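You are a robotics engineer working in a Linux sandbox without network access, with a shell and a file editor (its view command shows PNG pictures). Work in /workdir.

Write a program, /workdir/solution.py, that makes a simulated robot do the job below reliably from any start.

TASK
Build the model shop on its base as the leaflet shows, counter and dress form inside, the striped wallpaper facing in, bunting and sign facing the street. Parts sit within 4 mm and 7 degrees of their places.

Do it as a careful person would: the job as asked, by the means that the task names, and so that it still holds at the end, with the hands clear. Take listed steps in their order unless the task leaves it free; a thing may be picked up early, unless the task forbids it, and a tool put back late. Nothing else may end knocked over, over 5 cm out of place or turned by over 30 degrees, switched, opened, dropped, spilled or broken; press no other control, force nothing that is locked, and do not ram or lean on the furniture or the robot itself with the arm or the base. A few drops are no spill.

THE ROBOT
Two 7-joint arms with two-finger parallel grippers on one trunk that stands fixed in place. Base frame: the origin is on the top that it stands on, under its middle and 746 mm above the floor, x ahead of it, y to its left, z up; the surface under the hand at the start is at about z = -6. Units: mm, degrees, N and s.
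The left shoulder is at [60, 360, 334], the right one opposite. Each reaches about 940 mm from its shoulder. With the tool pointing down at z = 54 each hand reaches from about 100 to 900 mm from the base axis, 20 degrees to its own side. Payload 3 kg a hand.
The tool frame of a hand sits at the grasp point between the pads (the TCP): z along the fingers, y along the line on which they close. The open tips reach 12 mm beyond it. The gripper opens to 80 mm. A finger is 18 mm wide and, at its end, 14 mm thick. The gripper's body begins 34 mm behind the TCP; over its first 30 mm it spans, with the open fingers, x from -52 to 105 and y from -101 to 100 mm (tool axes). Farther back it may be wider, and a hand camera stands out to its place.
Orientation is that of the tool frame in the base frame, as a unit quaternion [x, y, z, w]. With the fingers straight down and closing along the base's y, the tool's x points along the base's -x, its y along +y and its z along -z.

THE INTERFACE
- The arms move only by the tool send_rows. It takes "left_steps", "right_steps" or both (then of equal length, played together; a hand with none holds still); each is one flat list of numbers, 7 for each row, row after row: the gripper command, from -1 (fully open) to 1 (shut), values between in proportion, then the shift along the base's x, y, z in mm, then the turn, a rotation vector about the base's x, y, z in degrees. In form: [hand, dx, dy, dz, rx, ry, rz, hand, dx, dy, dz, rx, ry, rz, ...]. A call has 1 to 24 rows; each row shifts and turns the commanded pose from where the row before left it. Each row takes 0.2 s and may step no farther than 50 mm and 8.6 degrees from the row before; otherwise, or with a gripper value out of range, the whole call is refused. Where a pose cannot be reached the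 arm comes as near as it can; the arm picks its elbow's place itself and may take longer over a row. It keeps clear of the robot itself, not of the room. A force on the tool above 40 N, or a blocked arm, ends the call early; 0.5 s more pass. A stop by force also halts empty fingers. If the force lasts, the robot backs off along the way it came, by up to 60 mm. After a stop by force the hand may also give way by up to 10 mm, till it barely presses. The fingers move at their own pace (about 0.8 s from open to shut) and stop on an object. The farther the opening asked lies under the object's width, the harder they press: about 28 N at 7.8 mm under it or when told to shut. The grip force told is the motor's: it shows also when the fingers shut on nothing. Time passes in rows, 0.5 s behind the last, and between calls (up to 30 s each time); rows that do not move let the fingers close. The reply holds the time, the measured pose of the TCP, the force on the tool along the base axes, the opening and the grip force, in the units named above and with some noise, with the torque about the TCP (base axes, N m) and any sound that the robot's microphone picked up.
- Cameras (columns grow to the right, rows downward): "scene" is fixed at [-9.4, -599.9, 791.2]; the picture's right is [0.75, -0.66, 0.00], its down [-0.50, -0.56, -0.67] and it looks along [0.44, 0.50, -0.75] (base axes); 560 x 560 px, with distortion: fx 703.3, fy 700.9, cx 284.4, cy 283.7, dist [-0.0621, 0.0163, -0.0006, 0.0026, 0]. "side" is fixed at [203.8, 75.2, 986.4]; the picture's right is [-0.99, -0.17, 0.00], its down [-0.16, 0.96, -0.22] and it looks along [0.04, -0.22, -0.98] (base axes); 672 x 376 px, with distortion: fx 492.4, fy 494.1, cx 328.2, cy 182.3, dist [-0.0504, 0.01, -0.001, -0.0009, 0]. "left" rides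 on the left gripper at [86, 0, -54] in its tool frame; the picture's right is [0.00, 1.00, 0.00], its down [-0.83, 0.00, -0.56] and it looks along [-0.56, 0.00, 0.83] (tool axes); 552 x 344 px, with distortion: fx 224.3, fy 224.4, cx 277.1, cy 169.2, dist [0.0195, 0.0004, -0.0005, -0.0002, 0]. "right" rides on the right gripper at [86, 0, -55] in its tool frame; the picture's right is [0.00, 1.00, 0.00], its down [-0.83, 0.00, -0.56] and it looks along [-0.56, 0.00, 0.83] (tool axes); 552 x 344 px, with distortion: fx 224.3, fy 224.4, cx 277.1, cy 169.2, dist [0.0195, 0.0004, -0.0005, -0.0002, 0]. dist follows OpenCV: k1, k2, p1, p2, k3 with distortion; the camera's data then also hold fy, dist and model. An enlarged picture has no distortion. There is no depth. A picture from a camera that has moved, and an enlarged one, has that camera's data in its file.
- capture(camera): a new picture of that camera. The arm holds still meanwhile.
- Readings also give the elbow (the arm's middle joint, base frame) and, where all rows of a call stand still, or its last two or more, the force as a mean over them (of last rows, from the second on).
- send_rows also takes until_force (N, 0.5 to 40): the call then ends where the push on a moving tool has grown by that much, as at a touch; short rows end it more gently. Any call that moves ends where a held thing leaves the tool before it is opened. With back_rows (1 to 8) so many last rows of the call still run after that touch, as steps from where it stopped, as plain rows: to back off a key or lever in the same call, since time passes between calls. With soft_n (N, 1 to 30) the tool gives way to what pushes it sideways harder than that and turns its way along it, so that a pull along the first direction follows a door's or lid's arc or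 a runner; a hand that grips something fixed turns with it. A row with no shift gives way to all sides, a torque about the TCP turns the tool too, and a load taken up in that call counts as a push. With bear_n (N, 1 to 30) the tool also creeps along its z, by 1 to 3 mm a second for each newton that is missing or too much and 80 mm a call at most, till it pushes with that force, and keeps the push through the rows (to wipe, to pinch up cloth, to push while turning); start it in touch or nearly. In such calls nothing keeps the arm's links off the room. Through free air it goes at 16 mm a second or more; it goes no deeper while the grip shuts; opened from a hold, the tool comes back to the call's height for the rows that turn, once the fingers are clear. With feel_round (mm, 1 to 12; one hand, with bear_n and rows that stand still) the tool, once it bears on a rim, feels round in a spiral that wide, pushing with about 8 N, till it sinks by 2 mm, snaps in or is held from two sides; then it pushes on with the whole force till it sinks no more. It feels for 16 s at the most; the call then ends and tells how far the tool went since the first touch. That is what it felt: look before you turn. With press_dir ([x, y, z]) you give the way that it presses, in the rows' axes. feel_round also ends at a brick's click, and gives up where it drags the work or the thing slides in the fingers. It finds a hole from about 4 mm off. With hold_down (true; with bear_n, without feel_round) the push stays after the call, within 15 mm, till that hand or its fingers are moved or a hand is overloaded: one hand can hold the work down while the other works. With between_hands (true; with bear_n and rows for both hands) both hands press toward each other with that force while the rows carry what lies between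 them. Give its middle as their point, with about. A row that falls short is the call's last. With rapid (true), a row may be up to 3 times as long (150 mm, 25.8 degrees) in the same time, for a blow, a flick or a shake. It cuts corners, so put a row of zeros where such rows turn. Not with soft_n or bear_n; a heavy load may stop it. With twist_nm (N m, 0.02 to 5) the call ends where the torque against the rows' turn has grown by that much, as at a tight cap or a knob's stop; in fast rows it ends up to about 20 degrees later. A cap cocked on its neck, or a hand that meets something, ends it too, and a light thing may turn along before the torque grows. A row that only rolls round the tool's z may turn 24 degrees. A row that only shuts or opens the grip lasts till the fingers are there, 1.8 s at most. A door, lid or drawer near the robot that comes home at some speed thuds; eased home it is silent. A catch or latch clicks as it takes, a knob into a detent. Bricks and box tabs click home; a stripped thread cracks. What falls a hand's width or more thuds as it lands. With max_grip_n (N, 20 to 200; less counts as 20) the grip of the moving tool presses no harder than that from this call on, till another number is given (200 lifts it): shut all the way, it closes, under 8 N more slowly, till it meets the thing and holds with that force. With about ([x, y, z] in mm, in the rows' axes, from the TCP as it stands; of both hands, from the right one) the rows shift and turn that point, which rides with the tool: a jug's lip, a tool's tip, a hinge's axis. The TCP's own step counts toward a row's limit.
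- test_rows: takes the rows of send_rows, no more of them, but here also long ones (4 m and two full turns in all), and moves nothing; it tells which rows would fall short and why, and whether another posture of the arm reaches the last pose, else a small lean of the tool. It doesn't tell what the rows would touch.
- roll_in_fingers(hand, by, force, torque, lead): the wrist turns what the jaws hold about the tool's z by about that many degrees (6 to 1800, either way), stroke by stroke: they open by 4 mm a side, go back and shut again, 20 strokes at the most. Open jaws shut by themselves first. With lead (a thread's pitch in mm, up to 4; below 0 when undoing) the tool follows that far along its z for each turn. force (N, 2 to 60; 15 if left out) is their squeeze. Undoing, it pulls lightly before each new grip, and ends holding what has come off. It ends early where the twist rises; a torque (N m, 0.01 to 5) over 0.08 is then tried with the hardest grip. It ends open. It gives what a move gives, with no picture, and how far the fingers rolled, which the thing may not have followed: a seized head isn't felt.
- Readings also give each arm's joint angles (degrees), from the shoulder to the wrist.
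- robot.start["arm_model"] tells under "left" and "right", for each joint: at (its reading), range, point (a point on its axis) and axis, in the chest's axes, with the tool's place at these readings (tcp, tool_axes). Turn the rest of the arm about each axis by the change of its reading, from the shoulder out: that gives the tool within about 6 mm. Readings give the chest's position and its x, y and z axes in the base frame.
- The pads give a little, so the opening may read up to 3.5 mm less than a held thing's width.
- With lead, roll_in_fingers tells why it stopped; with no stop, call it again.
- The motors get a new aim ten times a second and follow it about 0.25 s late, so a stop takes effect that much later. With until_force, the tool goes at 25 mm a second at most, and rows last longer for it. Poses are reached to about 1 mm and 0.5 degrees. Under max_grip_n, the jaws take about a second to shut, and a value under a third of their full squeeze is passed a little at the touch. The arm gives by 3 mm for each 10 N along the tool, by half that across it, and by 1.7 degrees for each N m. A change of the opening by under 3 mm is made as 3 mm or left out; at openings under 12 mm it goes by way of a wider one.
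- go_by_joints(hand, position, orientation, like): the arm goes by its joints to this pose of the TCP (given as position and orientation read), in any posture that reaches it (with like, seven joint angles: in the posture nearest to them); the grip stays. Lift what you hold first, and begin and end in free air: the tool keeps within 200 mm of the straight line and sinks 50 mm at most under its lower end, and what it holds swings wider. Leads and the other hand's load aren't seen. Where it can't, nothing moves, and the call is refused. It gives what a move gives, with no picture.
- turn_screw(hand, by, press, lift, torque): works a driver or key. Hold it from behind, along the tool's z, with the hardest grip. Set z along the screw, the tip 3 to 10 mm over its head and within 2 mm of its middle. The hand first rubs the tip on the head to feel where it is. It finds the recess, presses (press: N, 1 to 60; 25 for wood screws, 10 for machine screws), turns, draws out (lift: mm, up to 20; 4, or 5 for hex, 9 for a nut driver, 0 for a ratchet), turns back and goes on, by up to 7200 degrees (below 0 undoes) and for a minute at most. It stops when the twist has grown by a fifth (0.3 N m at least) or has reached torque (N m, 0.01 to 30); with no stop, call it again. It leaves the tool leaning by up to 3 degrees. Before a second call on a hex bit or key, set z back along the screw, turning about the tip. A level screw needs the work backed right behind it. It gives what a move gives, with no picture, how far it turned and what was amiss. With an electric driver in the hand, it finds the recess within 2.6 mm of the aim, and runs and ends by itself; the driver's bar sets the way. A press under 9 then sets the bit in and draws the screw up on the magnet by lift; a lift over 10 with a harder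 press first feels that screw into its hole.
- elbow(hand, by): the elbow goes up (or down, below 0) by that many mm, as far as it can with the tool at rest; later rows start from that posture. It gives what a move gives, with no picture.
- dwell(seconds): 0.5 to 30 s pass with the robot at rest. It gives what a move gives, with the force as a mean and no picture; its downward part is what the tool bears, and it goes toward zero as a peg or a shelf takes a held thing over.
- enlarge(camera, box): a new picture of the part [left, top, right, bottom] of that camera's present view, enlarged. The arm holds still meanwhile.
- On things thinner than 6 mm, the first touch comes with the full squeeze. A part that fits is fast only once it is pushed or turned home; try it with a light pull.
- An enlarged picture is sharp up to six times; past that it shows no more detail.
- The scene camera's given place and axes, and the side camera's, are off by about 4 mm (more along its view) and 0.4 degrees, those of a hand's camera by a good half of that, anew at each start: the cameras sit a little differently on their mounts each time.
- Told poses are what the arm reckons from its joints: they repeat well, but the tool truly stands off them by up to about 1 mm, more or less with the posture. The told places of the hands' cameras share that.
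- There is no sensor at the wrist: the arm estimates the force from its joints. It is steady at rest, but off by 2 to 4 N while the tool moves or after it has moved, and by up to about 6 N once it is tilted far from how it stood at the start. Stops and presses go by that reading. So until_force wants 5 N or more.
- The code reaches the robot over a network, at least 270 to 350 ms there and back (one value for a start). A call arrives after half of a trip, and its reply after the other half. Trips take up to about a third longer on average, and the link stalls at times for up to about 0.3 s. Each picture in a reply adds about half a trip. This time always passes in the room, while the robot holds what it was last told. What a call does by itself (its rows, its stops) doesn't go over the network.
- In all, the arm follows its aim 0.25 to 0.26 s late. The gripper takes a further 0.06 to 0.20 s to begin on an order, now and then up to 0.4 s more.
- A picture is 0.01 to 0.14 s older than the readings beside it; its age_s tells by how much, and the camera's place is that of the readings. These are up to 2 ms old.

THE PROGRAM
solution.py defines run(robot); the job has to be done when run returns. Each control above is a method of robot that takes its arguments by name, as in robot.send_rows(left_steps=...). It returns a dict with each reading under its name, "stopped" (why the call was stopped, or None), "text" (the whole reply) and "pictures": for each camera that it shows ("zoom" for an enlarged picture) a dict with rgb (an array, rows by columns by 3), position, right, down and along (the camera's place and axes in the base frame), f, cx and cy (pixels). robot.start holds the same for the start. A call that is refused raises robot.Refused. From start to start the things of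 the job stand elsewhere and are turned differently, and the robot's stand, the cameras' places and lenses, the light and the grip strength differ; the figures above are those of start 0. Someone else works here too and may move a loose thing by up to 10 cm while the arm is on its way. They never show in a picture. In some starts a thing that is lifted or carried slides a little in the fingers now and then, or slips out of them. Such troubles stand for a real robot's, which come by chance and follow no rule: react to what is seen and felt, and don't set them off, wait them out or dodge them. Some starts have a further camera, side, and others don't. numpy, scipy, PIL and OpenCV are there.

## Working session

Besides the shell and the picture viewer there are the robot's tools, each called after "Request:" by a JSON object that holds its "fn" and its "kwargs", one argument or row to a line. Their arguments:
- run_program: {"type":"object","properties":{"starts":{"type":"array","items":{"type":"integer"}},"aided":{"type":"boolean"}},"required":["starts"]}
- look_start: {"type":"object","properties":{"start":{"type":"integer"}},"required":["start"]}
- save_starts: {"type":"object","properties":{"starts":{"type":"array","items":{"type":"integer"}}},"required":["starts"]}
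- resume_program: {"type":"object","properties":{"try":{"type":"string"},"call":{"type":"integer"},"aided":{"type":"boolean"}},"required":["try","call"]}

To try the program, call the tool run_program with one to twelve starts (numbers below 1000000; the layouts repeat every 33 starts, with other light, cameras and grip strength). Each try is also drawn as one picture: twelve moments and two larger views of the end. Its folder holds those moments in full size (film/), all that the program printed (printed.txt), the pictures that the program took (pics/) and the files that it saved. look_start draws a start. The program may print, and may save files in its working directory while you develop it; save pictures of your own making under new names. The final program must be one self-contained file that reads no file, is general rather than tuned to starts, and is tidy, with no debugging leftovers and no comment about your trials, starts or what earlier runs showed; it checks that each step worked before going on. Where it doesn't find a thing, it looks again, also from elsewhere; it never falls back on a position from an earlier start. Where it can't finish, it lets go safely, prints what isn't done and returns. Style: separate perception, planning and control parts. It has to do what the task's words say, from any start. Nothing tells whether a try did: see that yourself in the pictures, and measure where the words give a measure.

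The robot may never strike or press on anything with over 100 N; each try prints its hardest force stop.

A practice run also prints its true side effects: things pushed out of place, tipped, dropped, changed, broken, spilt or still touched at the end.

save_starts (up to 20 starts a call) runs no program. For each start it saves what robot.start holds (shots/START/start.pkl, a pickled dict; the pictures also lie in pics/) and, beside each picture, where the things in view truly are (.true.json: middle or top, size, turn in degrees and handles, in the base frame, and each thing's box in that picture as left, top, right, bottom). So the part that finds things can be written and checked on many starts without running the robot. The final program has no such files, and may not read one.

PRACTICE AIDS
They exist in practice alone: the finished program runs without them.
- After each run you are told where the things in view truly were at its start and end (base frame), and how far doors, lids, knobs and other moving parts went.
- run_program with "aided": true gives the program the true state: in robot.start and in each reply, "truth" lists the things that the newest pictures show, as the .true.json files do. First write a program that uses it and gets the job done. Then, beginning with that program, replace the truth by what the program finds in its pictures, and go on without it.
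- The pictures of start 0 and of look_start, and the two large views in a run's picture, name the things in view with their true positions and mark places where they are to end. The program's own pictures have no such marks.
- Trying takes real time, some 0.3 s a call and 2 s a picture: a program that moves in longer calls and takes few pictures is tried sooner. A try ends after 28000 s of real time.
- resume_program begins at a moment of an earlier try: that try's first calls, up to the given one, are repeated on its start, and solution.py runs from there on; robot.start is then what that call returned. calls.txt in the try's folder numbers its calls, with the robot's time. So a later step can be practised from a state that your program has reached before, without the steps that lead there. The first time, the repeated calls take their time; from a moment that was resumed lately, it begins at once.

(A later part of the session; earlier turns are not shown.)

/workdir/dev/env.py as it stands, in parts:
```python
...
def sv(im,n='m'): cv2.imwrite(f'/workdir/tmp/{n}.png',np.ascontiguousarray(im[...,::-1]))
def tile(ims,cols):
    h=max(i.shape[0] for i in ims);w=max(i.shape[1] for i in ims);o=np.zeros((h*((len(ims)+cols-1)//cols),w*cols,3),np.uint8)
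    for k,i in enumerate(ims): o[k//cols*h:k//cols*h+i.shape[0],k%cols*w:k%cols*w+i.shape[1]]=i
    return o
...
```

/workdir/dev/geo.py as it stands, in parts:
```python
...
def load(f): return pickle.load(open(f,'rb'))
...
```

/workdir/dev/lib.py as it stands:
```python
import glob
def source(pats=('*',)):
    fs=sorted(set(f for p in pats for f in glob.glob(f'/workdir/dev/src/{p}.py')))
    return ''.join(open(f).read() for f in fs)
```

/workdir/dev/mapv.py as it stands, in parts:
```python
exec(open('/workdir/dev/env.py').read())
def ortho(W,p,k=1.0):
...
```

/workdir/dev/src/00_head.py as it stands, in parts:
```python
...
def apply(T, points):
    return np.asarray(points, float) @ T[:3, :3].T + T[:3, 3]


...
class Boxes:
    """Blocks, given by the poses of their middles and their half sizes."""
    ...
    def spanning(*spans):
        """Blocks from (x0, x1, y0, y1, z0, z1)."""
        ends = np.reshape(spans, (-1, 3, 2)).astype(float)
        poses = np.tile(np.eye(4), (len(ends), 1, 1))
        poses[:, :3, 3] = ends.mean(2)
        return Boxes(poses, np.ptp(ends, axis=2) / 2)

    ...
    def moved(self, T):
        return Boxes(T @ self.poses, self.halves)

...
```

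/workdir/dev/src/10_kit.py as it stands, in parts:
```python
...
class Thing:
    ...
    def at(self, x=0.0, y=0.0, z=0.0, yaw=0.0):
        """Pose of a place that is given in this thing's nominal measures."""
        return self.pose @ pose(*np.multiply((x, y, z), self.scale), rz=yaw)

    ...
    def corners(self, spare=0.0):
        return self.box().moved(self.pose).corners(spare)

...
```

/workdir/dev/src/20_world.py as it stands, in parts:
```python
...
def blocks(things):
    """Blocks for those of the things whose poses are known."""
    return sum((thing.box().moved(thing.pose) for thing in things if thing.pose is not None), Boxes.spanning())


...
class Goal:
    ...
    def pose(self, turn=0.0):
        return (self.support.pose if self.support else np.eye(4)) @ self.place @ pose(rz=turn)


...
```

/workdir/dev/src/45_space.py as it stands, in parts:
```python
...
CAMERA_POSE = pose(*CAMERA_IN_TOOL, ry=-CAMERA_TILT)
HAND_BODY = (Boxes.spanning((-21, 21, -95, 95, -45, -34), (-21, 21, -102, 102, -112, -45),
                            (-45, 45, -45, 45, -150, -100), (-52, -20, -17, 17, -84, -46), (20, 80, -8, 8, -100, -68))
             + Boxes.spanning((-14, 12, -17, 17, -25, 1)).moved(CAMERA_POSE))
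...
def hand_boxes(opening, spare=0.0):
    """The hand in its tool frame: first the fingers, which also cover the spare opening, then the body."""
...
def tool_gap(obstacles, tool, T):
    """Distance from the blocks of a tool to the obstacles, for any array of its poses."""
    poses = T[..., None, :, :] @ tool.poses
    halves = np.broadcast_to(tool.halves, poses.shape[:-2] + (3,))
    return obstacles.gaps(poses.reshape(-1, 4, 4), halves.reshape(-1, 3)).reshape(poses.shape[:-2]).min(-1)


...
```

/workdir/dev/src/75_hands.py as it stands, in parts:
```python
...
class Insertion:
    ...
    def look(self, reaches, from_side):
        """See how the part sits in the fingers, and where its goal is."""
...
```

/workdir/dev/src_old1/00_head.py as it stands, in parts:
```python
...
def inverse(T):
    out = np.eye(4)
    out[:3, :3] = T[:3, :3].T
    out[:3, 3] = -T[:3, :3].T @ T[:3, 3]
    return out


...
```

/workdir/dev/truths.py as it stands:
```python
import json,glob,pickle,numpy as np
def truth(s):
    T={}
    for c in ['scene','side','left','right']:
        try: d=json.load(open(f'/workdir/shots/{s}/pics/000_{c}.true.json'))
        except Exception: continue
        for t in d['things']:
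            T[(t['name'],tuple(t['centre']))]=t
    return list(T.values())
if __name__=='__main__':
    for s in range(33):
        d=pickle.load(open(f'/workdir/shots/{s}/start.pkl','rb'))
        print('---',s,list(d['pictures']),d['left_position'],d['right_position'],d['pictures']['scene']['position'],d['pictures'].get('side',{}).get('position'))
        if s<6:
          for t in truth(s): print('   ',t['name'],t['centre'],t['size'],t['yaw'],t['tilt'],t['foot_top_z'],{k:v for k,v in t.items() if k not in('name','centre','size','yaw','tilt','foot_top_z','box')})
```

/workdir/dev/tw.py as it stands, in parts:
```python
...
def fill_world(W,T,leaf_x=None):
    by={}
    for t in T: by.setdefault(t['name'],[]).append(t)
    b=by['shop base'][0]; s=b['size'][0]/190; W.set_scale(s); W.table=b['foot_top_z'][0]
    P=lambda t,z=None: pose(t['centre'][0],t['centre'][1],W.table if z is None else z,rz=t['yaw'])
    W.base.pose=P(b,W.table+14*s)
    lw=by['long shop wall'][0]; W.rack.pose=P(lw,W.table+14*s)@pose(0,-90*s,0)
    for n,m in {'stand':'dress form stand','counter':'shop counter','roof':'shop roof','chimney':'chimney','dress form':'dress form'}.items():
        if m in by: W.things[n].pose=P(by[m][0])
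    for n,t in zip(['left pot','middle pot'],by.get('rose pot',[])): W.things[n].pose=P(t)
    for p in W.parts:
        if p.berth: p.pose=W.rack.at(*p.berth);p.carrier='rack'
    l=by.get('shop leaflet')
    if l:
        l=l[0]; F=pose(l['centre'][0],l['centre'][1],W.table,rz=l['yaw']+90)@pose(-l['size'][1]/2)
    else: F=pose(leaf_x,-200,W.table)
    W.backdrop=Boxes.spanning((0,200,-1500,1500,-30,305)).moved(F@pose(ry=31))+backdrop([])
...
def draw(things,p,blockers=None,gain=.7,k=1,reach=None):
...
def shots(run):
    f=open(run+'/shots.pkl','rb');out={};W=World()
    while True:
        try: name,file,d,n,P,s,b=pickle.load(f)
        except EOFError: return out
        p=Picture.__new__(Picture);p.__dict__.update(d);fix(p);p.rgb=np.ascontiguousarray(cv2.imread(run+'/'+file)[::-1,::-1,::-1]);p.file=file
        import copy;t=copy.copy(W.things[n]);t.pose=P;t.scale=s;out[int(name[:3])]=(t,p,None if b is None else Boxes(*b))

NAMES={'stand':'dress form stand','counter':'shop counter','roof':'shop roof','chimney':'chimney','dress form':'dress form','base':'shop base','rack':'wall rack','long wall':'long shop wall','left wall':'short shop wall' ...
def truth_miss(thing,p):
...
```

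```bash
cd /workdir && python3 - <<'E'
exec(open('dev/env.py').read())
for k in range(1,9):
    W,pics,th,d=look(f'runs/051_start127/look{k:02d}.pkl')
    print(k,d['kind'],d['name'],[(t['centre'],t['tilt'],t['yaw']) for t in d['truth'] if t['name'] in('street lamp','wall rack','shop base')])
S=shots('runs/051_start127')
ks=[k for k in S if S[k][0].name=='rack'];print(ks)
ims=[]
for k in ks[::3]+[ks[-1]]:
    t,p,b=S[k];im=draw([],p).copy();cv2.putText(im,str(k),(4,14),0,.5,(255,0,255),1);ims.append(im)
ims.append(draw([],pics[0]))
sv(tile(ims,3))
E
```

```text
1 cal [] [([394.0, -96.0, 1.0], 0, -114.0), ([292.0, -101.0, 42.0], 0, -114.0), ([239.0, -374.0, 1.0], 0, 173.0)]
2 cal [] [([394.0, -96.0, 1.0], 0, -114.0), ([292.0, -101.0, 42.0], 0, -114.0), ([239.0, -374.0, 1.0], 0, 173.0)]
3 close left pot [([394.0, -96.0, 1.0], 0, -114.0), ([292.0, -101.0, 42.0], 0, -114.0), ([239.0, -374.0, 1.0], 0, 173.0)]
4 survey [] [([394.0, -96.0, 1.0], 0, -114.0), ([292.0, -101.0, 42.0], 0, -114.0), ([239.0, -374.0, 1.0], 0, 173.0)]
5 wide base [([292.0, -101.0, 42.0], 0, -114.0), ([263.0, -225.0, 1.0], 0, 160.0), ([394.0, -96.0, 1.0], 0, -114.0)]
6 close base [([292.0, -101.0, 42.0], 0, -114.0), ([263.0, -225.0, 1.0], 0, 160.0), ([394.0, -96.0, 1.0], 0, -114.0)]
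7 wide lamp [([300.0, -105.0, 43.0], 11, -109.0), ([263.0, -226.0, 1.0], 0, 160.0), ([395.0, -97.0, 1.0], 0, -113.0)]
8 close lamp [([300.0, -105.0, 43.0], 11, -109.0), ([263.0, -226.0, 1.0], 0, 160.0), ([395.0, -97.0, 1.0], 0, -113.0)]
[106, 107, 108, 117, 118, 119, 128, 129, 130, 139, 140, 141, 148, 149, 150, 202, 203, 204, 212, 213, 214]
```

View /workdir/tmp/m.png

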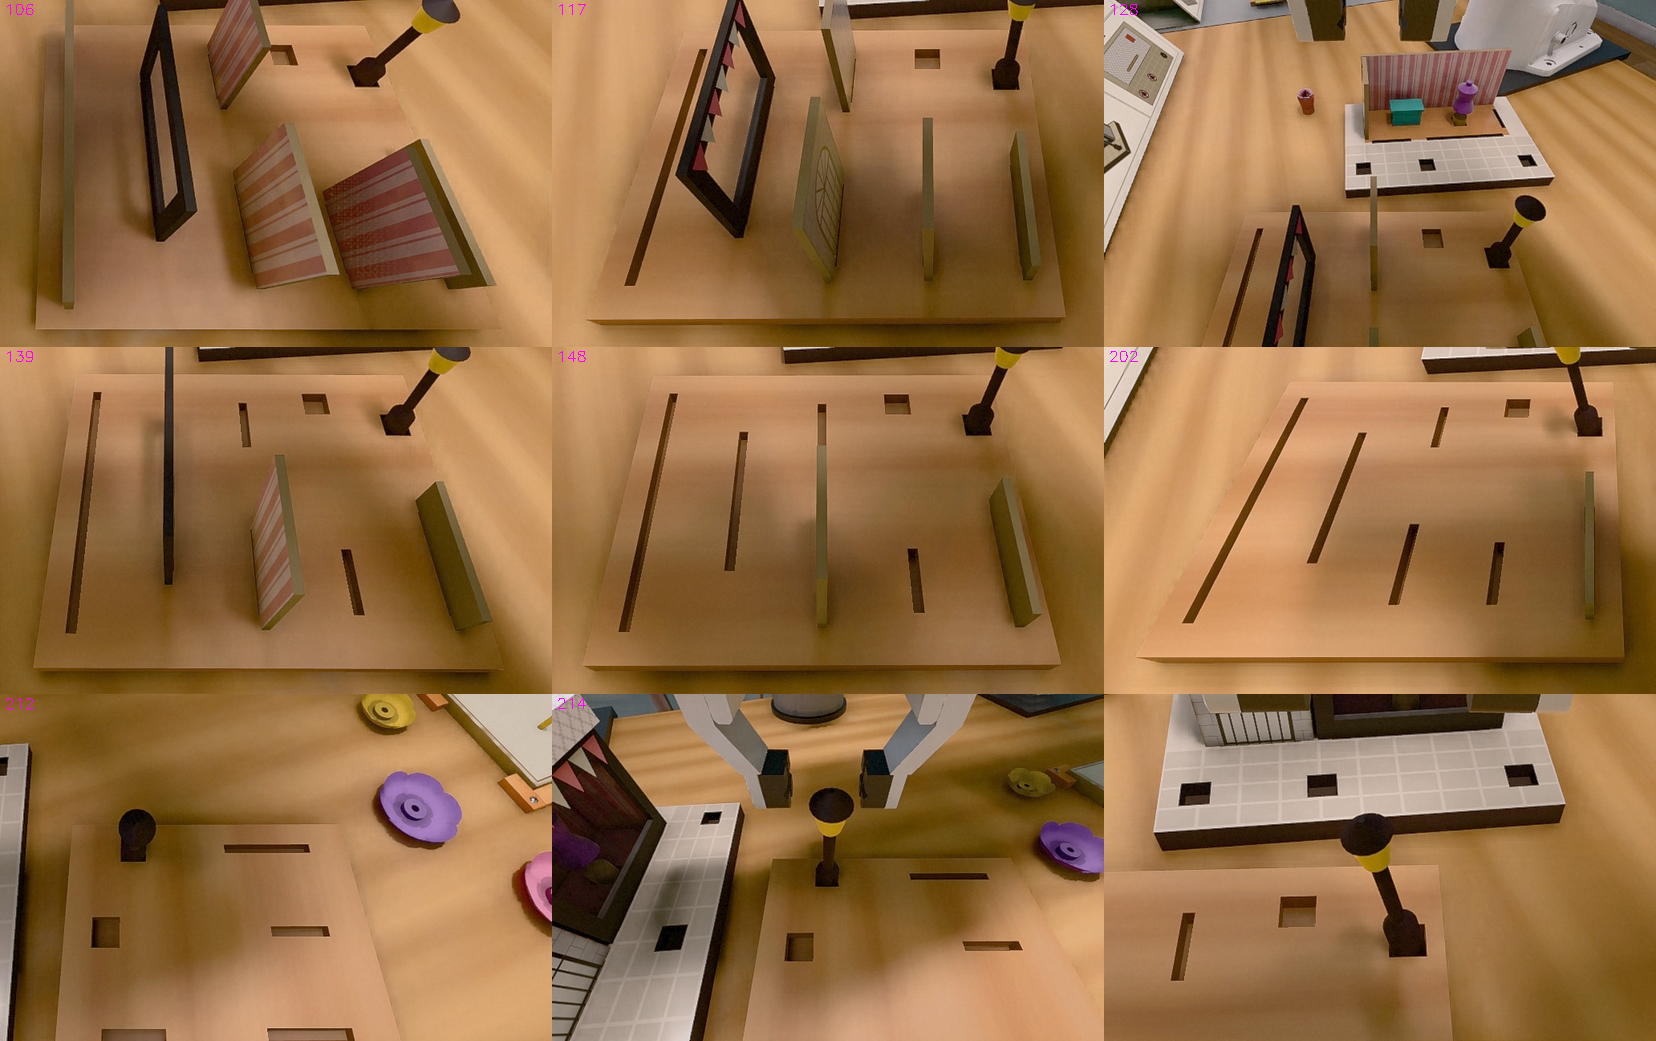

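```bash
cd /workdir && cat dev/src/45_space.py; python3 - <<'E'
exec(open('dev/env.py').read())
import json
W,pics,th,d=look('runs/051_start127/look06.pkl')
lamp=W.things['lamp'];B=blocks([lamp])
S=shots('runs/051_start127');seen=set()
for k in range(148,204):
    t,p,b=S[k]
    if p.file in seen: continue
    seen.add(p.file)
    g=tool_gap(B,hand_boxes(60),p.tool)
    if g<40: print(k,t.name,p.tool[:3,3].round(),round(float(g),1),'lamp top in tool',apply(inverse(p.tool),lamp.at(z=85)[:3,3]).round())
E
cat runs/051_start127/pics/$(ls runs/051_start127/pics | tail -2 | head -1); ls runs/051_start127/pics | tail -3
```

```text
# =============================================================================
# Planning: free space
# =============================================================================

OTHER = {"left": "right", "right": "left"}
CAMERA_TILT = 34.2
CAMERA_IN_TOOL = np.array([86.0, 0.0, -54.5])
CAMERA_POSE = pose(*CAMERA_IN_TOOL, ry=-CAMERA_TILT)
HAND_BODY = (Boxes.spanning((-21, 21, -95, 95, -45, -34), (-21, 21, -102, 102, -112, -45),
                            (-45, 45, -45, 45, -150, -100), (-52, -20, -17, 17, -84, -46), (20, 80, -8, 8, -100, -68))
             + Boxes.spanning((-14, 12, -17, 17, -25, 1)).moved(CAMERA_POSE))
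FINGER_BLOCKS = 8
MOVING_BALLS = (BALL_LINK >= 2) & (BALL_LINK <= 6)
EASY_POSTURE = np.array([0.0, 0.0, 0.0, 120.0, 0.0, 60.0, -45.0])
JOINT_WEIGHT = np.array([1.5, 2.0, 1.2, 1.2, 0.7, 0.7, 0.3])
# Postures in which an arm waits, turned away from the work, while the other one moves.
RESTS = {"left": np.array([[0, -38, 0, 142, 0, 76, -45]], float),
         "right": np.array([[-41, -28, -19, 138, -9, 69, -9], [-79, -25, 0, 137, 0, 68, -35],
                            [0, -45, -50, 136, -33, 79, 12]], float)}


def hand_boxes(opening, spare=0.0):
    """The hand in its tool frame: first the fingers, which also cover the spare opening, then the body."""
    inner, outer = opening / 2, min(opening + spare, 80) / 2
    fingers = [(-half, half, side * inner, side * (outer + thick), z0, z1) for side in (-1, 1)
               for half, thick, z0, z1 in ((9.2, 14.5, -7, 10), (7, 14.5, 9, 12.3), (10.5, 21, -19, -7),
                                           (10.5, 27, -35, -19))]
    return Boxes.spanning(*fingers) + HAND_BODY


def tool_frame(heading, lean=0.0):
    """The fingers point down and then lean toward the heading, which is where the camera looks."""
    return pose(rz=heading) @ pose(ry=180 - lean)


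def strain(joints):
    """How awkward postures are: far from the easy one, or near the end of a joint's travel."""
    room = np.minimum(joints - JOINT_LOW - (0, 0, 0, 25, 0, 0, 0), JOINT_HIGH - (0, 0, 0, -8, 0, 25, 0) - joints)
    return ((np.maximum(25 - room, 0) / 10) ** 2).sum(-1) + (((joints - EASY_POSTURE) / 100) ** 2) @ JOINT_WEIGHT / 2


def travel(a, b):
    return norm((np.asarray(a) - b) * JOINT_WEIGHT)


def ball_gap(centres, radii, others, other_radii):
    squares = (dot(centres, centres)[..., None] + dot(others, others)[..., None, :]
               - 2 * centres @ others.swapaxes(-1, -2))
    return (np.sqrt(np.maximum(squares, 0)) - radii[:, None] - other_radii).min((-1, -2))


def tool_gap(obstacles, tool, T):
    """Distance from the blocks of a tool to the obstacles, for any array of its poses."""
    poses = T[..., None, :, :] @ tool.poses
    halves = np.broadcast_to(tool.halves, poses.shape[:-2] + (3,))
    return obstacles.gaps(poses.reshape(-1, 4, 4), halves.reshape(-1, 3)).reshape(poses.shape[:-2]).min(-1)


def seen_from(T, points):
    return (points - T[..., None, :3, 3]) @ T[..., :3, :3]


def keep_off_gap(tool, T):
    return (tool.distances(seen_from(T, KEEP_OFF[:, :3])).min(-1) - KEEP_OFF[:, 3]).min(-1)


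class Space:
    """The free space of one arm while the other stands still. bare and load are blocks in the tool frame."""

    def __init__(self, hand, obstacles, other_joints, bare, load=None):
        self.hand, self.obstacles, self.bare, self.load = hand, obstacles, bare, load
        self.other = arm_balls(OTHER[hand], other_joints)

    def arm_gap(self, joints):
        """Room that postures leave beyond the margins to the robot itself and to the things."""
        balls = arm_balls(self.hand, joints)
        outer, inner = BALL_LINK >= 5, (BALL_LINK == 1) | (BALL_LINK == 2)
        free, links = balls[..., BALL_LINK >= 2, :], balls[..., MOVING_BALLS, :]
        radii = BALL_RADIUS[BALL_LINK >= 2]
        return np.min([
            ball_gap(balls[..., outer, :], BALL_RADIUS[outer], balls[..., inner, :], BALL_RADIUS[inner]) - 22,
            ball_gap(free, radii, self.other[BALL_LINK > 0], BALL_RADIUS[BALL_LINK > 0]) - 24,
            ball_gap(free, radii, POST_BALLS[:, :3], POST_BALLS[:, 3]) - 12,
            3 * keep_off_gap(self.bare, tool_pose(self.hand, joints)),
            (self.obstacles.distances(links).min(-1) - BALL_RADIUS[MOVING_BALLS]).min(-1) - 25], 0)

    def gap(self, joints, margin=25.0):
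        """The same for the arm together with its hand and load."""
        T = tool_pose(self.hand, joints)
        gaps = [self.arm_gap(joints), tool_gap(self.obstacles, self.bare, T) - margin]
        if self.load:
            robot = np.concatenate([self.other, POST_BALLS[:, :3]])
            radii = np.concatenate([BALL_RADIUS, POST_BALLS[:, 3]])
            gaps += [(self.load.distances(seen_from(T, robot))[..., 0] - radii).min(-1) - margin,
                     tool_gap(self.obstacles + COLUMNS, self.load, T) - margin]
        return np.min(gaps, 0)

    def best_posture(self, poses, near=None):
        """(cost, posture at the first pose) to run through the poses in straight lines, or None."""
        chain = starts = postures(self.hand, poses[0])
        costs = np.zeros(len(starts))
        for T in poses:
            if not len(starts) or not len(options := postures(self.hand, T)):
                return None
            steps = travel(chain[:, None], options)
            chain = options[steps.argmin(1)]
            costs = np.maximum(costs, strain(chain))
            keep = (steps.min(1) < 75) & (costs < 9)
            starts, chain, costs = starts[keep], chain[keep], costs[keep]
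            gaps = self.arm_gap(chain)
            costs = np.maximum(costs, strain(chain) + (np.maximum(25 - gaps, 0) / 15) ** 2)
            starts, chain, costs = starts[gaps > 0], chain[gaps > 0], costs[gaps > 0]
        if not len(starts):
            return None
        if near is not None:
            costs = costs + travel(starts, near) / 500
        return costs.min(), starts[costs.argmin()]

    def route(self, start, goal, seed=0):
        """Postures that lead from start to goal in straight joint moves, or None; a load is kept near the work."""
        least = min(0.0, self.gap(np.array([start, goal])).min() - 1)

        def passes(a, b):
            return self.gap(np.linspace(a, b, int(travel(a, b) / 4) + 2)).min() >= least

        if passes(start, goal):
            return [goal]
        random = np.random.default_rng(seed)
        reached = [[], []]
        for spread in (15, 25, 40, 40, 60, 60):
            vias = start + random.uniform(size=(150, 1)) * (goal - start) + random.normal(0, spread, (150, 7))
            vias = np.clip(vias, JOINT_LOW + 25, JOINT_HIGH - 15)
            places = tool_pose(self.hand, vias)[:, :3, 3]
            detours = travel(vias, start) + travel(vias, goal) + bool(self.load) * norm(places - (*WORK_MIDDLE, 0))
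            free = (self.gap(vias) > 10) & (places[:, 0] > -50) & (places[:, 2] > 180)
            for via in vias[free][np.argsort(detours[free])][:25]:
                ends = [passes(start, via), passes(via, goal)]
                if all(ends):
                    return [via, goal]
                if any(ends):
                    reached[ends.index(True)].append(via)
        for a, b in sorted(itertools.product(*reached), key=lambda pair: travel(*pair))[:100]:
            if passes(a, b):
                return [a, b, goal]
        return None


153 gate [ 312. -235.   83.] 37.0 lamp top in tool [ -65. -120.   -2.]
154 base [ 312. -235.   83.] 37.0 lamp top in tool [ -65. -120.   -2.]
189 chimney [178. -16.  29.] 12.2 lamp top in tool [ -35.  -72. -130.]
203 rack [324. -27.  63.] 26.0 lamp top in tool [-81.   0. -22.]
{"position": [478.4, -332.0, 25.2], "right": [0.0357, -0.9993, 0.0009], "down": [-0.4303, -0.0144, 0.9026], "along": [-0.9019, -0.0326, -0.4305], "f": 578.6, "cx": 262.1, "cy": -3.1, "age_s": 0.056}995_zoom.png
997_zoom.json
997_zoom.png
```

```bash
cd /workdir && cat dev/src/40_kin.py | sed -n 1,60p; ls runs/051_start127/film; cat runs/051_start127/pics/000_scene.json; python3 - <<'E'
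exec(open('dev/env.py').read())
fs=sorted(glob.glob('runs/051_start12[4-7]/film/*.png'))
print(cv2.imread(fs[0]).shape)
sv(tile([cv2.imread(f)[...,::-1] for f in sorted(glob.glob('runs/051_start127/film/*.png'))[:9]],3))
E
```

```text
# =============================================================================
# Planning: the arms
# =============================================================================

MIRROR = np.diag([1.0, -1.0, 1.0, 1.0])
LINKS = [pose(x=a, rx=twist) @ pose(z=d) for a, d, twist in [
    (0, 334, 0), (0, 0, -90), (0, 316, 90), (82.5, 0, 90), (-82.5, 384, -90), (0, 0, 90), (88, 0, 90)]]
FLANGE_TO_TCP = pose(z=207, rz=180)
PEDESTAL = np.array([60.0, -360.0, 0.0])
JOINT_SIGN = np.array([1, 1, 1, -1, 1, -1, 1])
JOINT_ZERO = np.array([0, 0, 0, 0, 0, 180, 0])
JOINT_LOW = np.array([-164, -99, -164, 6, -164, -33, -209])
JOINT_HIGH = np.array([164, 99, 164, 174, 164, 179, 119])

# Balls (x, y, z, radius) that cover each link; 8 is the hand, in the tool frame.
LINK_BALLS = {
    0: [(0, 0, 30, 58), (0, 0, 105, 60), (-80, 0, 45, 70)],
    1: [(0, -75, 0, 55), (0, -30, 0, 58), (0, 0, -120, 60), (0, 0, -170, 57), (0, -25, -65, 58)],
    2: [(0, 0, 30, 58), (0, 0, 75, 55), (0, -120, 0, 60), (0, -170, 0, 58), (0, -65, 25, 58)],
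    3: [(0, 0, -60, 55), (0, 0, -100, 58), (82, 60, 0, 52), (82, 20, 0, 54), (40, 30, -35, 55)],
    4: [(0, 0, 20, 54), (0, 0, 60, 52), (-82, 95, 0, 58), (-82, 60, 0, 55), (-40, 35, 30, 55)],
    5: [(0, 35, 0, 50), (0, 80, 0, 48), (0, 0, -220, 56), (0, 35, -175, 46), (0, 70, -135, 34),
        (0, 85, -95, 34), (0, 90, -50, 38)],
    6: [(0, 0, 5, 48), (45, 10, 0, 48), (88, 35, 0, 46), (88, -10, 0, 46)],
    8: [(0, 0, -130, 46), (0, -55, -122, 30), (0, 55, -122, 30), (86, 0, -56, 24), (55, 0, -75, 12),
        (-36, 0, -67, 24), (0, 0, -8, 14)] + [(0, y, z, 25) for y in (-77, -38, 0, 38, 77) for z in (-55, -80)],
}
BALL_LINK = np.array([link for link, balls in LINK_BALLS.items() for _ in balls])
BALL_PLACE = np.array([[*ball[:3], 1] for balls in LINK_BALLS.values() for ball in balls], float)
BALL_RADIUS = np.array([ball[3] for balls in LINK_BALLS.values() for ball in balls], float)
# The mast between the arms, which leans back.
POST_BALLS = np.array([(-0.3 * (z - 100), 0, z, 32) for z in range(185, 900, 45)], float)
# The zones round the feet of the arms and of the mast, out of which the robot keeps its hands.
KEEP_OFF = np.array([(60, y, z, radius) for y in (-360, 360)
                     for z, radius in ((25, 95), (65, 103), (95, 103), (125, 103), (165, 90), (210, 78))]
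                    + [(0, 0, z, radius) for z, radius in ((15, 50), (50, 42), (80, 40), (110, 40), (145, 32))], float)


def link_frames(hand, joints):
    """Frames 0 to 7 and the tool frame, for any array of postures."""
    angles = np.radians(JOINT_SIGN * np.asarray(joints, float) + JOINT_ZERO)
    T = np.broadcast_to(pose(*PEDESTAL), angles.shape[:-1] + (4, 4))
    frames = [T]
    for k, link in enumerate(LINKS):
        spin = np.zeros(T.shape)
        spin[..., 0, 0] = spin[..., 1, 1] = np.cos(angles[..., k])
        spin[..., 1, 0] = np.sin(angles[..., k])
        spin[..., 0, 1] = -spin[..., 1, 0]
        spin[..., 2, 2] = spin[..., 3, 3] = 1
        T = T @ link @ spin
        frames.append(T)
    frames = np.stack(frames + [T @ FLANGE_TO_TCP], -3)
    return MIRROR @ frames if hand == "left" else frames


def tool_pose(hand, joints):
    T = link_frames(hand, joints)[..., 8, :, :]
    return T @ MIRROR if hand == "left" else T

00_0s.png
01_36s.png
02_113s.png
03_205s.png
04_289s.png
05_444s.png
06_617s.png
07_946s.png
08_1105s.png
09_1293s.png
10_1596s.png
11_1828s.png
{"position": [-30.2, -977.8, 602.8], "right": [0.8319, -0.5549, 0.0], "down": [-0.3086, -0.4626, -0.8311], "along": [0.4612, 0.6914, -0.5561], "f": 623.3, "cx": 284.4, "cy": 283.7, "fy": 621.2, "dist": [-0.0621, 0.0163, -0.0006, 0.0026, 0], "model": "radial", "age_s": 0.045}(400, 640, 3)
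```

View /workdir/tmp/m.png

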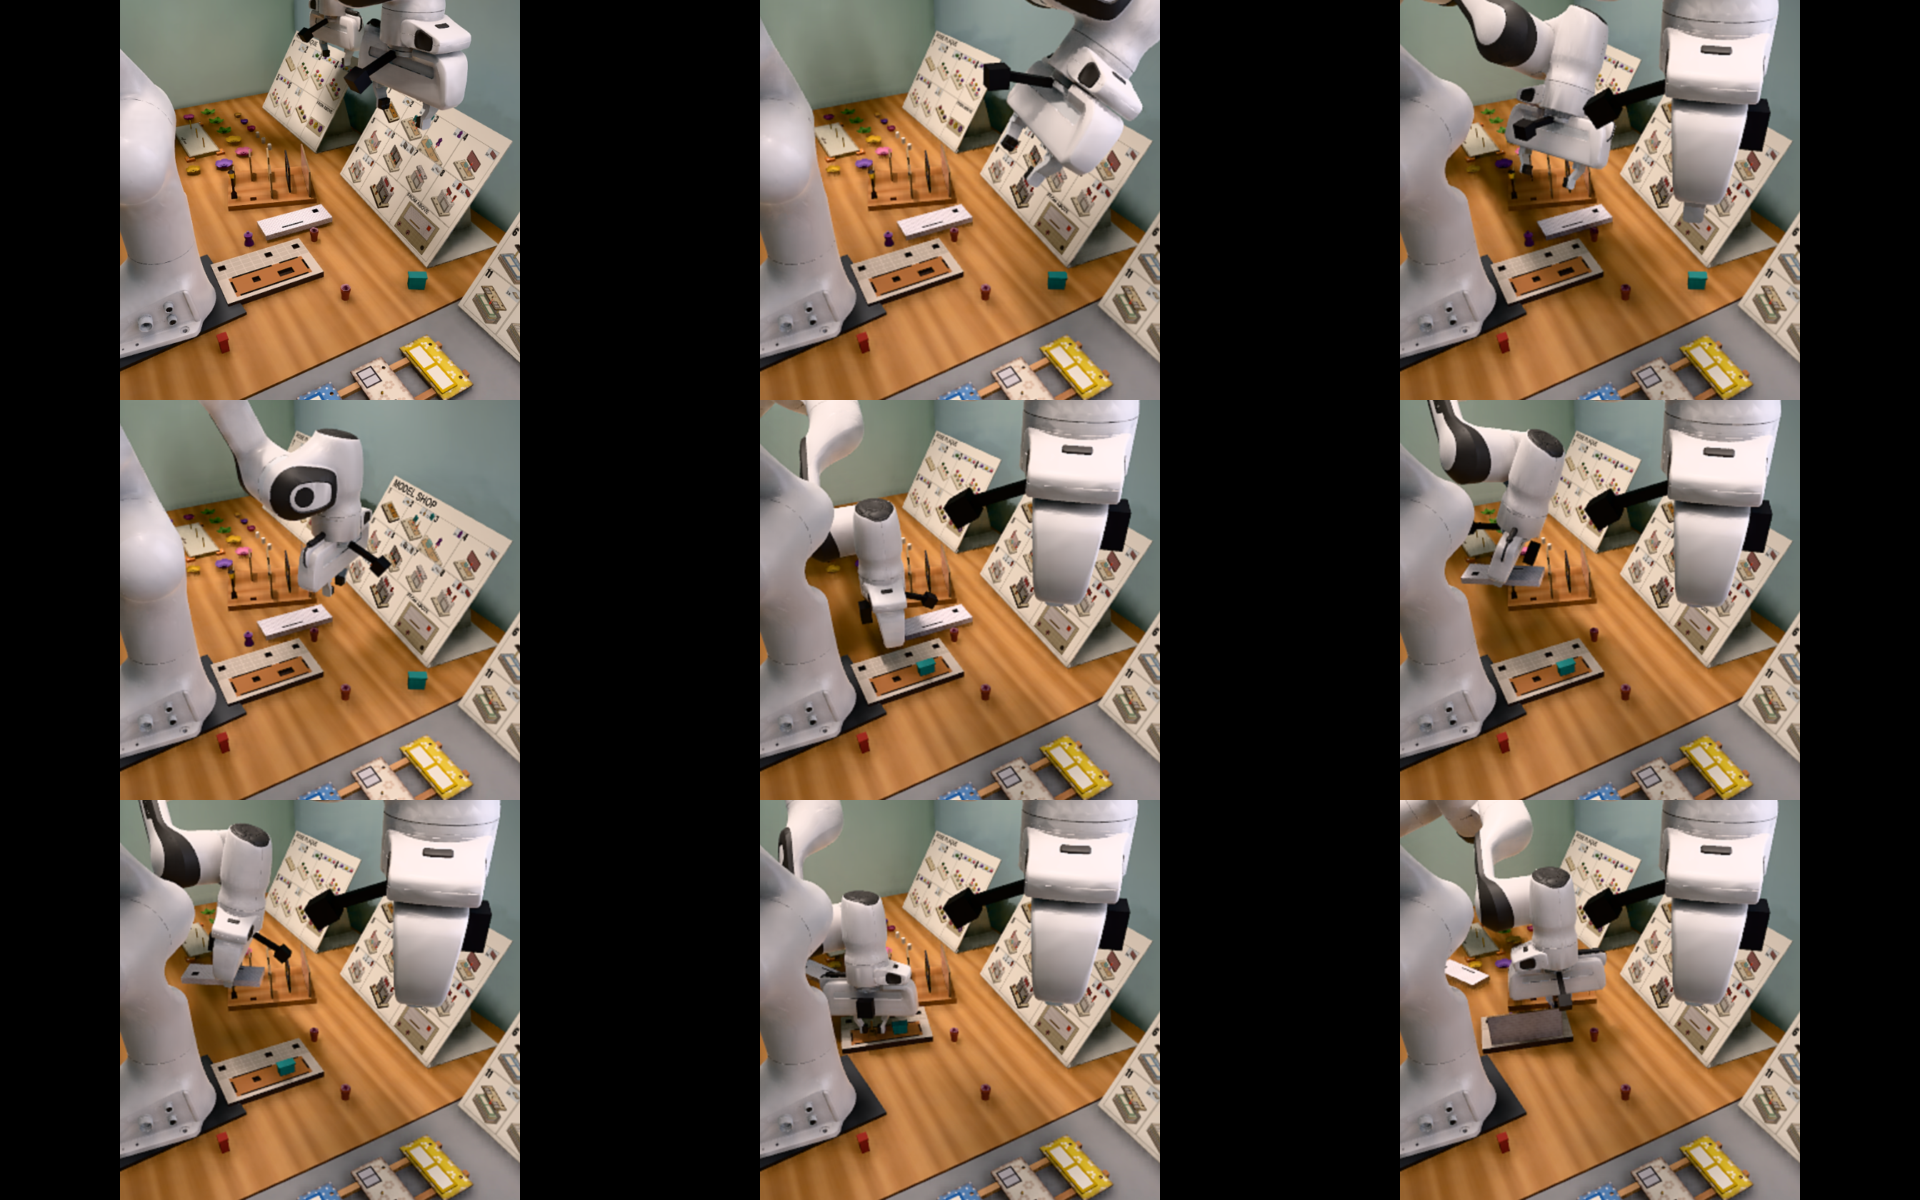

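```bash
cd /workdir && python3 - <<'E'
exec(open('dev/env.py').read())
import json
B=Boxes.spanning((-35,35,-90,90,-140,-100))
ims=[]
for cam in ('scene','side'):
    j=json.load(open(f'start0/pics/000_{cam}.json'));im=cv2.imread(f'runs/{sorted(glob.glob("runs/*_start0"))[-1][5:]}/pics/000_{cam}.png')[...,::-1]
    k=2;im=cv2.resize(im,None,fx=k,fy=k,interpolation=cv2.INTER_CUBIC)
    R=np.array([j['right'],j['down'],j['along']])
    for at in ((583.6,80.8,316.2),(445.9,-338.7,332.8)):
        T=pose(*at)@pose(ry=180)
        for bx,col in ((B,(255,0,0)),(HAND_BODY[1:3],(0,255,0))):
          for c in bx.moved(T).corners().reshape(-1,8,3):
            P=(c-j['position'])@R.T
            uv=cv2.projectPoints(P,np.zeros(3),np.zeros(3),np.array([[j['f'],0,j['cx']],[0,j['fy'],j['cy']],[0,0,1]]),np.array(j['dist']))[0][:,0]*k
            for a in range(8):
                for b in (1,2,4): cv2.line(im,tuple(map(int,uv[a])),tuple(map(int,uv[a^b])),col,1)
    ims.append(im)
sv(tile(ims,2))
E
```

```text
[ WARN:0@0.154] global loadsave.cpp:275 findDecoder imread_('runs/031_start0/pics/000_scene.png'): can't open/read file: check file path/integrity
Traceback (most recent call last):
  File "<stdin>", line 6, in <module>
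TypeError: 'NoneType' object is not subscriptable
```

View /workdir/tmp/m.png

```text
The path /workdir/tmp/m.png does not exist. Please provide a valid path.
```

```bash
cd /workdir && python3 - <<'E'
exec(open('dev/env.py').read())
import json
B=Boxes.spanning((-35,35,-90,90,-140,-100))
ims=[]
for cam in ('scene','side'):
    j=json.load(open(f'start0/pics/000_{cam}.json'));im=cv2.imread(f'start0/pics/000_{cam}.png')[...,::-1]
    k=2;im=cv2.resize(im,None,fx=k,fy=k,interpolation=cv2.INTER_CUBIC)
    R=np.array([j['right'],j['down'],j['along']])
    for at in ((583.6,80.8,316.2),(445.9,-338.7,332.8)):
        T=pose(*at)@pose(ry=180)
        for bx,col in ((B,(255,0,0)),(HAND_BODY[1:3],(0,255,0))):
          for c in bx.moved(T).corners().reshape(-1,8,3):
            P=(c-j['position'])@R.T
            uv=cv2.projectPoints(P,np.zeros(3),np.zeros(3),np.array([[j['f'],0,j['cx']],[0,j['fy'],j['cy']],[0,0,1]]),np.array(j['dist']))[0][:,0]*k
            for a in range(8):
                for b in (1,2,4): cv2.line(im,tuple(map(int,uv[a])),tuple(map(int,uv[a^b])),col,1)
    ims.append(im[:760])
sv(tile(ims,1))
E
```

```text
(no output)
```

View /workdir/tmp/m.png

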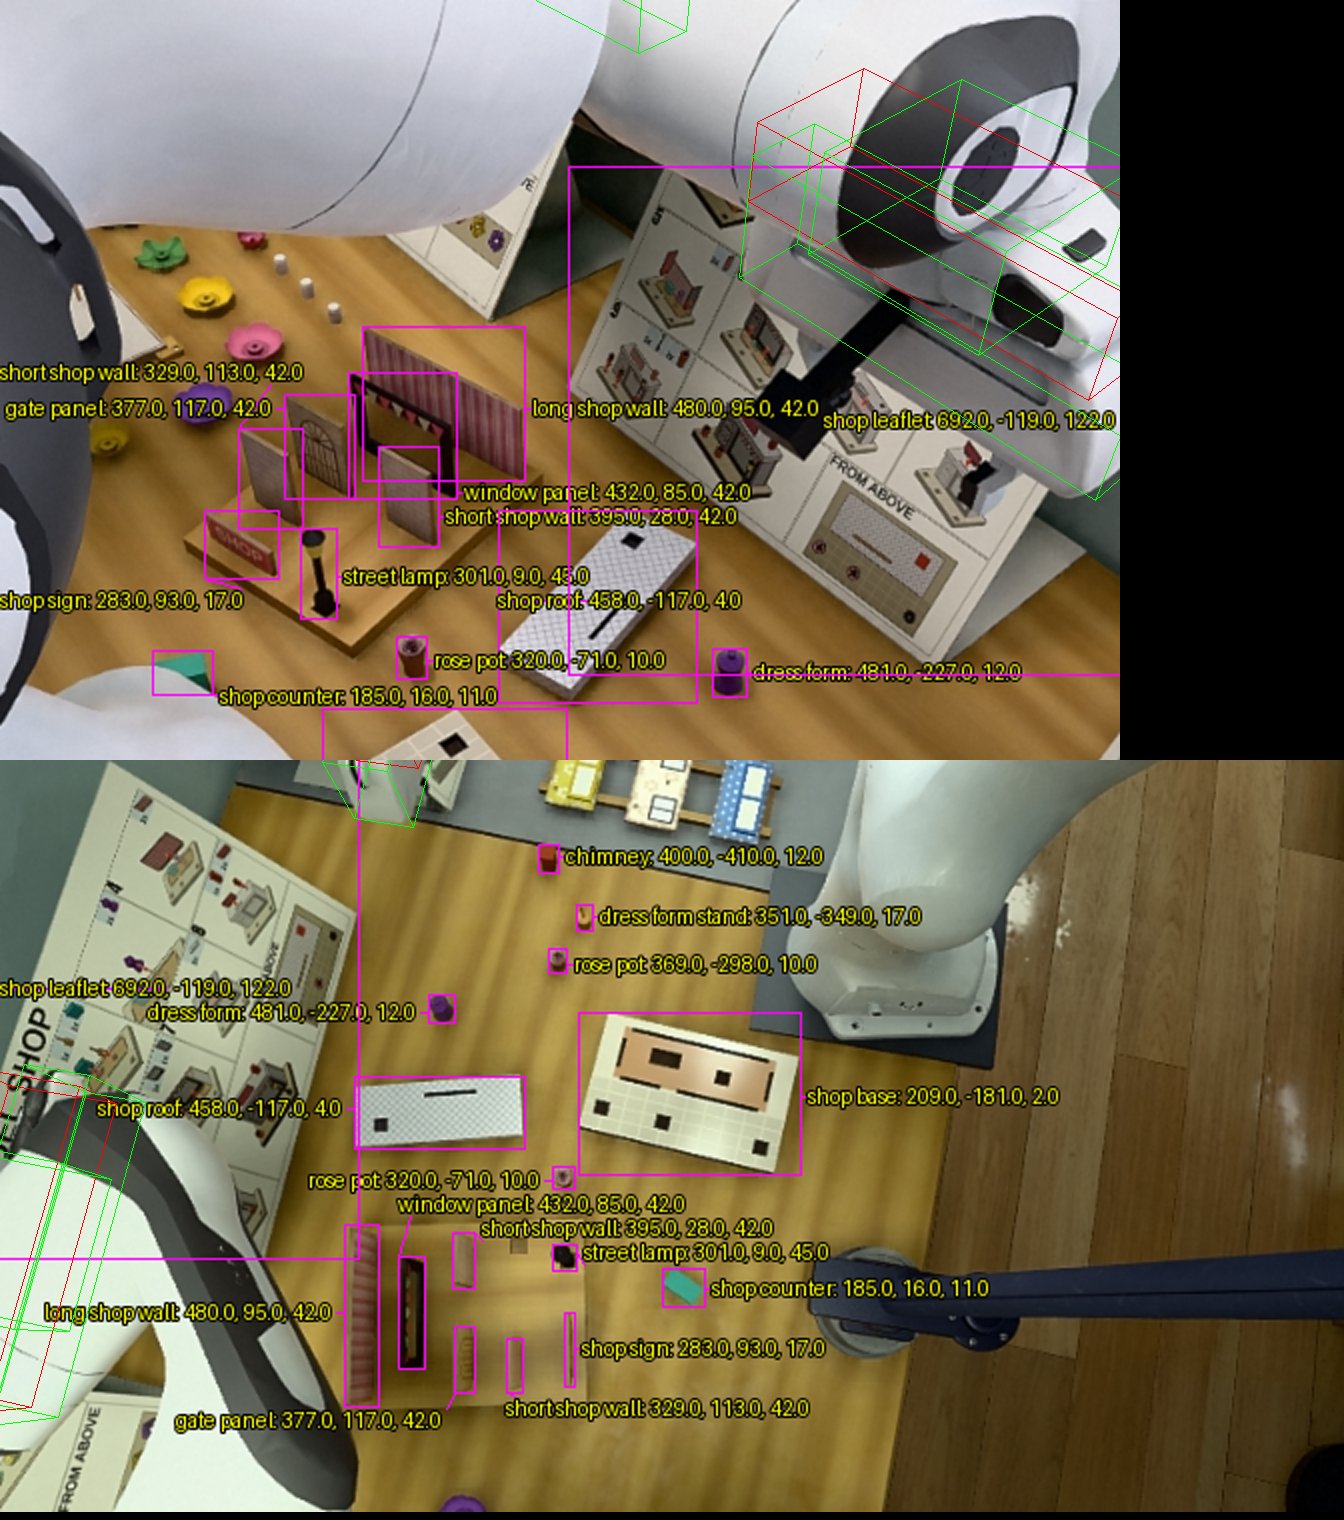

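```bash
cd /workdir && python3 - <<'E'
f='dev/src/45_space.py';s=open(f).read()
o=s[s.index('HAND_BODY = '):s.index('FINGER_BLOCKS = ')]
s=s.replace(o,'''HAND_BODY = (Boxes.spanning((-21, 21, -95, 95, -45, -34), (-21, 21, -102, 102, -112, -45),
                            (-45, 45, -45, 45, -150, -100), (-37, 37, -89, 89, -142, -100),
                            (-52, -20, -17, 17, -84, -46), (20, 80, -8, 8, -100, -68))
             + Boxes.spanning((-14, 12, -17, 17, -25, 1)).moved(CAMERA_POSE))
''');open(f,'w').write(s)
E
grep -n 'HAND_BODY' dev/src/*; cat dev/feas2.py; (timeout 560 python3 dev/feas2.py $(seq 0 2 32) > tmp/f0.txt 2>&1 & timeout 560 python3 dev/feas2.py $(seq 1 2 32) > tmp/f1.txt 2>&1; wait); cat tmp/f0.txt tmp/f1.txt | cut -c1-200
```

```text
dev/src/45_space.py:9:HAND_BODY = (Boxes.spanning((-21, 21, -95, 95, -45, -34), (-21, 21, -102, 102, -112, -45),
dev/src/45_space.py:29:    return Boxes.spanning(*fingers) + HAND_BODY
dev/src/50_plan.py:63:        if tool_gap(part.box(), HAND_BODY, grip) > 4:
dev/src/50_plan.py:90:                     & (tool_gap(part.box(), HAND_BODY, options) > 4))
dev/src/50_plan.py:104:        gap = min(tool_gap(giver, taker, way).min(), tool_gap(giver, HAND_BODY, way).min() / 3)
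import os;os.environ['OMP_NUM_THREADS']=os.environ['OPENBLAS_NUM_THREADS']='1'
src=open('/workdir/dev/feas.py').read()
a,b=src.split("for s in map(int,sys.argv[1:]):")
b=b.replace(b.split('\n')[1],"    W=surveyed(s)\n    if W is None: print(s,'no survey');continue\n    P=Planner(W);t0=time.time();out=[]")
exec(a)
def surveyed(s):
    for r in sorted(glob.glob('/workdir/runs/*_start*'),reverse=True):
        if int(r.split('start')[1])%33==s and os.path.exists(r+'/log.txt'):
            k=[l.split()[2] for l in open(r+'/log.txt') if l.split()[1:2]==['saved'] and 'survey' in l]
            if k:
                try: return unstate(pickle.load(open(f'{r}/look{int(k[-1]):02d}.pkl','rb'))['world'])
                except Exception as e: pass
exec("for s in map(int,sys.argv[1:]):"+b)
0 8s [0.5]
2 10s [11.0] slide base[25. 75.]-90 ->1.5 4s
4 9s [1.4]
6 15s [20.3] slide base[50.  0.]-60 ->1.8 6s left pot:r-40/3.1+1.8 middle pot:r30/1.3+3.8
8 30s [8.3] slide base[ 0. 50.]-120 ->1.5 7s NOASIDE(roof) slide roof[-27. -22.]0 middle pot:l30/4.1+1.9
10 11s [3.4] roof:r-22/0.4+4.3 aside(chimney r-58/2.0+2.7) left pot:r-22/0.8+4.7 middle pot:r30/1.4+3.0
12 17s [5.3] slide base[25.  0.]-105 ->1.3 11s left pot:l-12/0.8+6.8 middle pot:r30/1.9+2.4
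14 20s [7.1] aside(roof r12/0.6+0.4) slide base[50.  0.]-90 ->1.7 13s hem aside(middle pot r-50/1.9+1.8) aside(chimney r-30/4.4+1.8) left pot:l30/5.4+0.8
16 14s aside(counter r-30/3.9+2.0) [45.2] slide base[100.  50.]90 ->1.3 5s
18 9s [1.3]
20 11s [3.1] aside(middle pot l22/1.6+0.4)
22 27s [4.0] slide base[ 0. 75.]-90 ->1.1 6s NOASIDE(roof) slide roof[-14. -32.]0
24 12s [2.9] roof:r-22/1.9+3.9 aside(chimney r-40/5.5+1.9) aside(left pot r-58/5.3+1.8)
26 14s [27.4] slide base[ 0. 25.]-120 ->1.2 4s hem aside(middle pot r-58/4.7+1.9)
28 22s counter:r22/1.2+2.9 [43.1] aside(roof l0/2.3+0.5) aside(left pot l0/0.9+0.4) slide base[125.  50.]30 ->1.2 12s aside(chimney r-50/2.3+1.9)
30 14s [4.2] slide base[ 25. -25.]-105 ->0.9 9s
32 7s [1.2] aside(left pot l0/1.6+0.2)
1 15s counter:r-12/1.0+5.6 [43.8] slide base[75. 50.]120 ->2.0 7s chimney:r-22/4.5+0.7 middle pot:r-40/2.0+1.9
3 13s aside(counter r40/7.7+0.7) [4.0] slide base[-25.  50.]-105 ->0.9 4s
5 18s counter:r-22/2.7+2.3 [37.1] slide base[75. 25.]105 ->1.6 9s sign:r-12/0.7+4.7
7 15s [5.2] slide base[25. 25.]15 ->1.6 7s left pot:l40/2.2+1.3 middle pot:l30/2.2+2.0
9 10s aside(counter r-50/2.5+1.9) [4.3] slide base[25. 25.]-60 ->0.7 3s
11 6s [3.1] roof:r-22/2.5+1.6 left pot:r30/0.4+3.8 middle pot:l30/2.0+2.5
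13 9s [4.0] slide base[0. 0.]-120 ->0.9 4s roof:l30/2.5+2.7
15 5s [1.9]
17 24s [26.5] aside(roof r0/0.5+0.5) slide base[ 75. 100.]-60 ->1.8 12s hem aside(left pot l30/1.4+0.4) middle pot:r30/1.2+3.7
19 19s [31.8] aside(roof r0/0.7+0.2) slide base[75. 75.]-90 ->2.0 8s stand:r30/5.7+0.5 middle pot:r-40/2.2+2.0
21 14s [3.8] slide base[-50.  25.]-90 ->1.1 6s aside(left pot l-12/2.2+0.6)
23 9s [6.4] slide base[ 0. 25.]-30 ->0.4 3s
25 7s [1.2]
27 14s [4.0] aside(roof r0/0.6+0.5) slide base[ 50. -25.]-75 ->0.9 7s hem aside(chimney l12/2.4+0.3)
29 11s [2.8] hem aside(roof l0/0.6+0.5) middle pot:r30/0.6+5.8
31 14s [4.9] aside(roof r0/0.5+0.3) slide base[50. 25.]-60 ->1.1 6s
```

```bash
cd /workdir && cat dev/feas.py dev/lib.py; mv dev/src dev/src_new && cp -r dev/src_bak51 dev/src && (python3 dev/feas2.py 8 & python3 dev/feas2.py 22; wait); rm -r dev/src && mv dev/src_new dev/src
```

```text
import os;os.environ['OMP_NUM_THREADS']=os.environ['OPENBLAS_NUM_THREADS']='1'
exec(open('/workdir/dev/env.py').read())
L=lambda q:f"{q.pick.hand[0]}{np.degrees(np.arcsin(-q.grip[2,0])):.0f}/{q.pick.cost:.1f}+{q.place.cost:.1f}"
def aside(p,*a):
    w=P.set_aside(p,*a)
    if w: p.pose=w[0].goal.pose(w[0].turn);out.append(f'aside({p.name} {L(w[0])})')
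    else: out.append(f'NOASIDE({p.name})')
    return bool(w)
def slide(r):
    t=r.thing
    for b in r.blockers: aside(b,Boxes(r.way@t.box().poses,np.repeat(t.box().halves,len(r.way),0)))
    B=t.pose;W.move(t,r.way[-1]);out.append(f'slide {t.name}{(t.pose-B)[:2,3].round()}{turn_between(B,t.pose)[2]:.0f}')
for s in map(int,sys.argv[1:]):
    T=truth(s);W=World();fill_world(W,T,max([t['centre'][0] for t in T if t['name']!='shop leaflet'])+65);P=Planner(W);t0=time.time();out=[]
    for p in W.parts:
        if p.pose is None: p.pose=W.seated_pose(p);continue
        pl=P.plans(p,W.seat(p))
        if (not pl or pl[0].cost>9) and not p.berth:
            if not aside(p) and (r:=P.freeing_slide(p)): slide(r)
            pl=P.plans(p,W.seat(p))
        if pl:
            if pl[0].cost>6: out.append(f"{p.name}:{L(pl[0])}")
        else: out.append(f"{p.name.upper()}:NONE(seat {P.reach_cost(p,W.seated_pose(p),0,20):.1f})")
        p.pose=W.seated_pose(p);p.carrier=p.support
        if p.name=='counter':
            out.append(f'[{P.awkwardness(W.base.pose,40):.1f}]');t1=time.time();r=P.base_slide()
            if r: slide(r);out.append(f'->{P.awkwardness(W.base.pose,40):.1f} {time.time()-t1:.0f}s')
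            for b in P.hemmed_in(): out.append('hem');aside(b)
    print(s,f'{time.time()-t0:.0f}s',' '.join(out),flush=True)
import glob
def source(pats=('*',)):
    fs=sorted(set(f for p in pats for f in glob.glob(f'/workdir/dev/src/{p}.py')))
    return ''.join(open(f).read() for f in fs)
22 28s [4.0] slide base[ 0. 75.]-90 ->1.1 6s NOASIDE(roof) slide roof[-14. -32.]0
8 29s [7.0] slide base[ 0. 50.]-120 ->1.5 7s NOASIDE(roof) slide roof[-27. -22.]0 middle pot:l30/4.1+1.9
```

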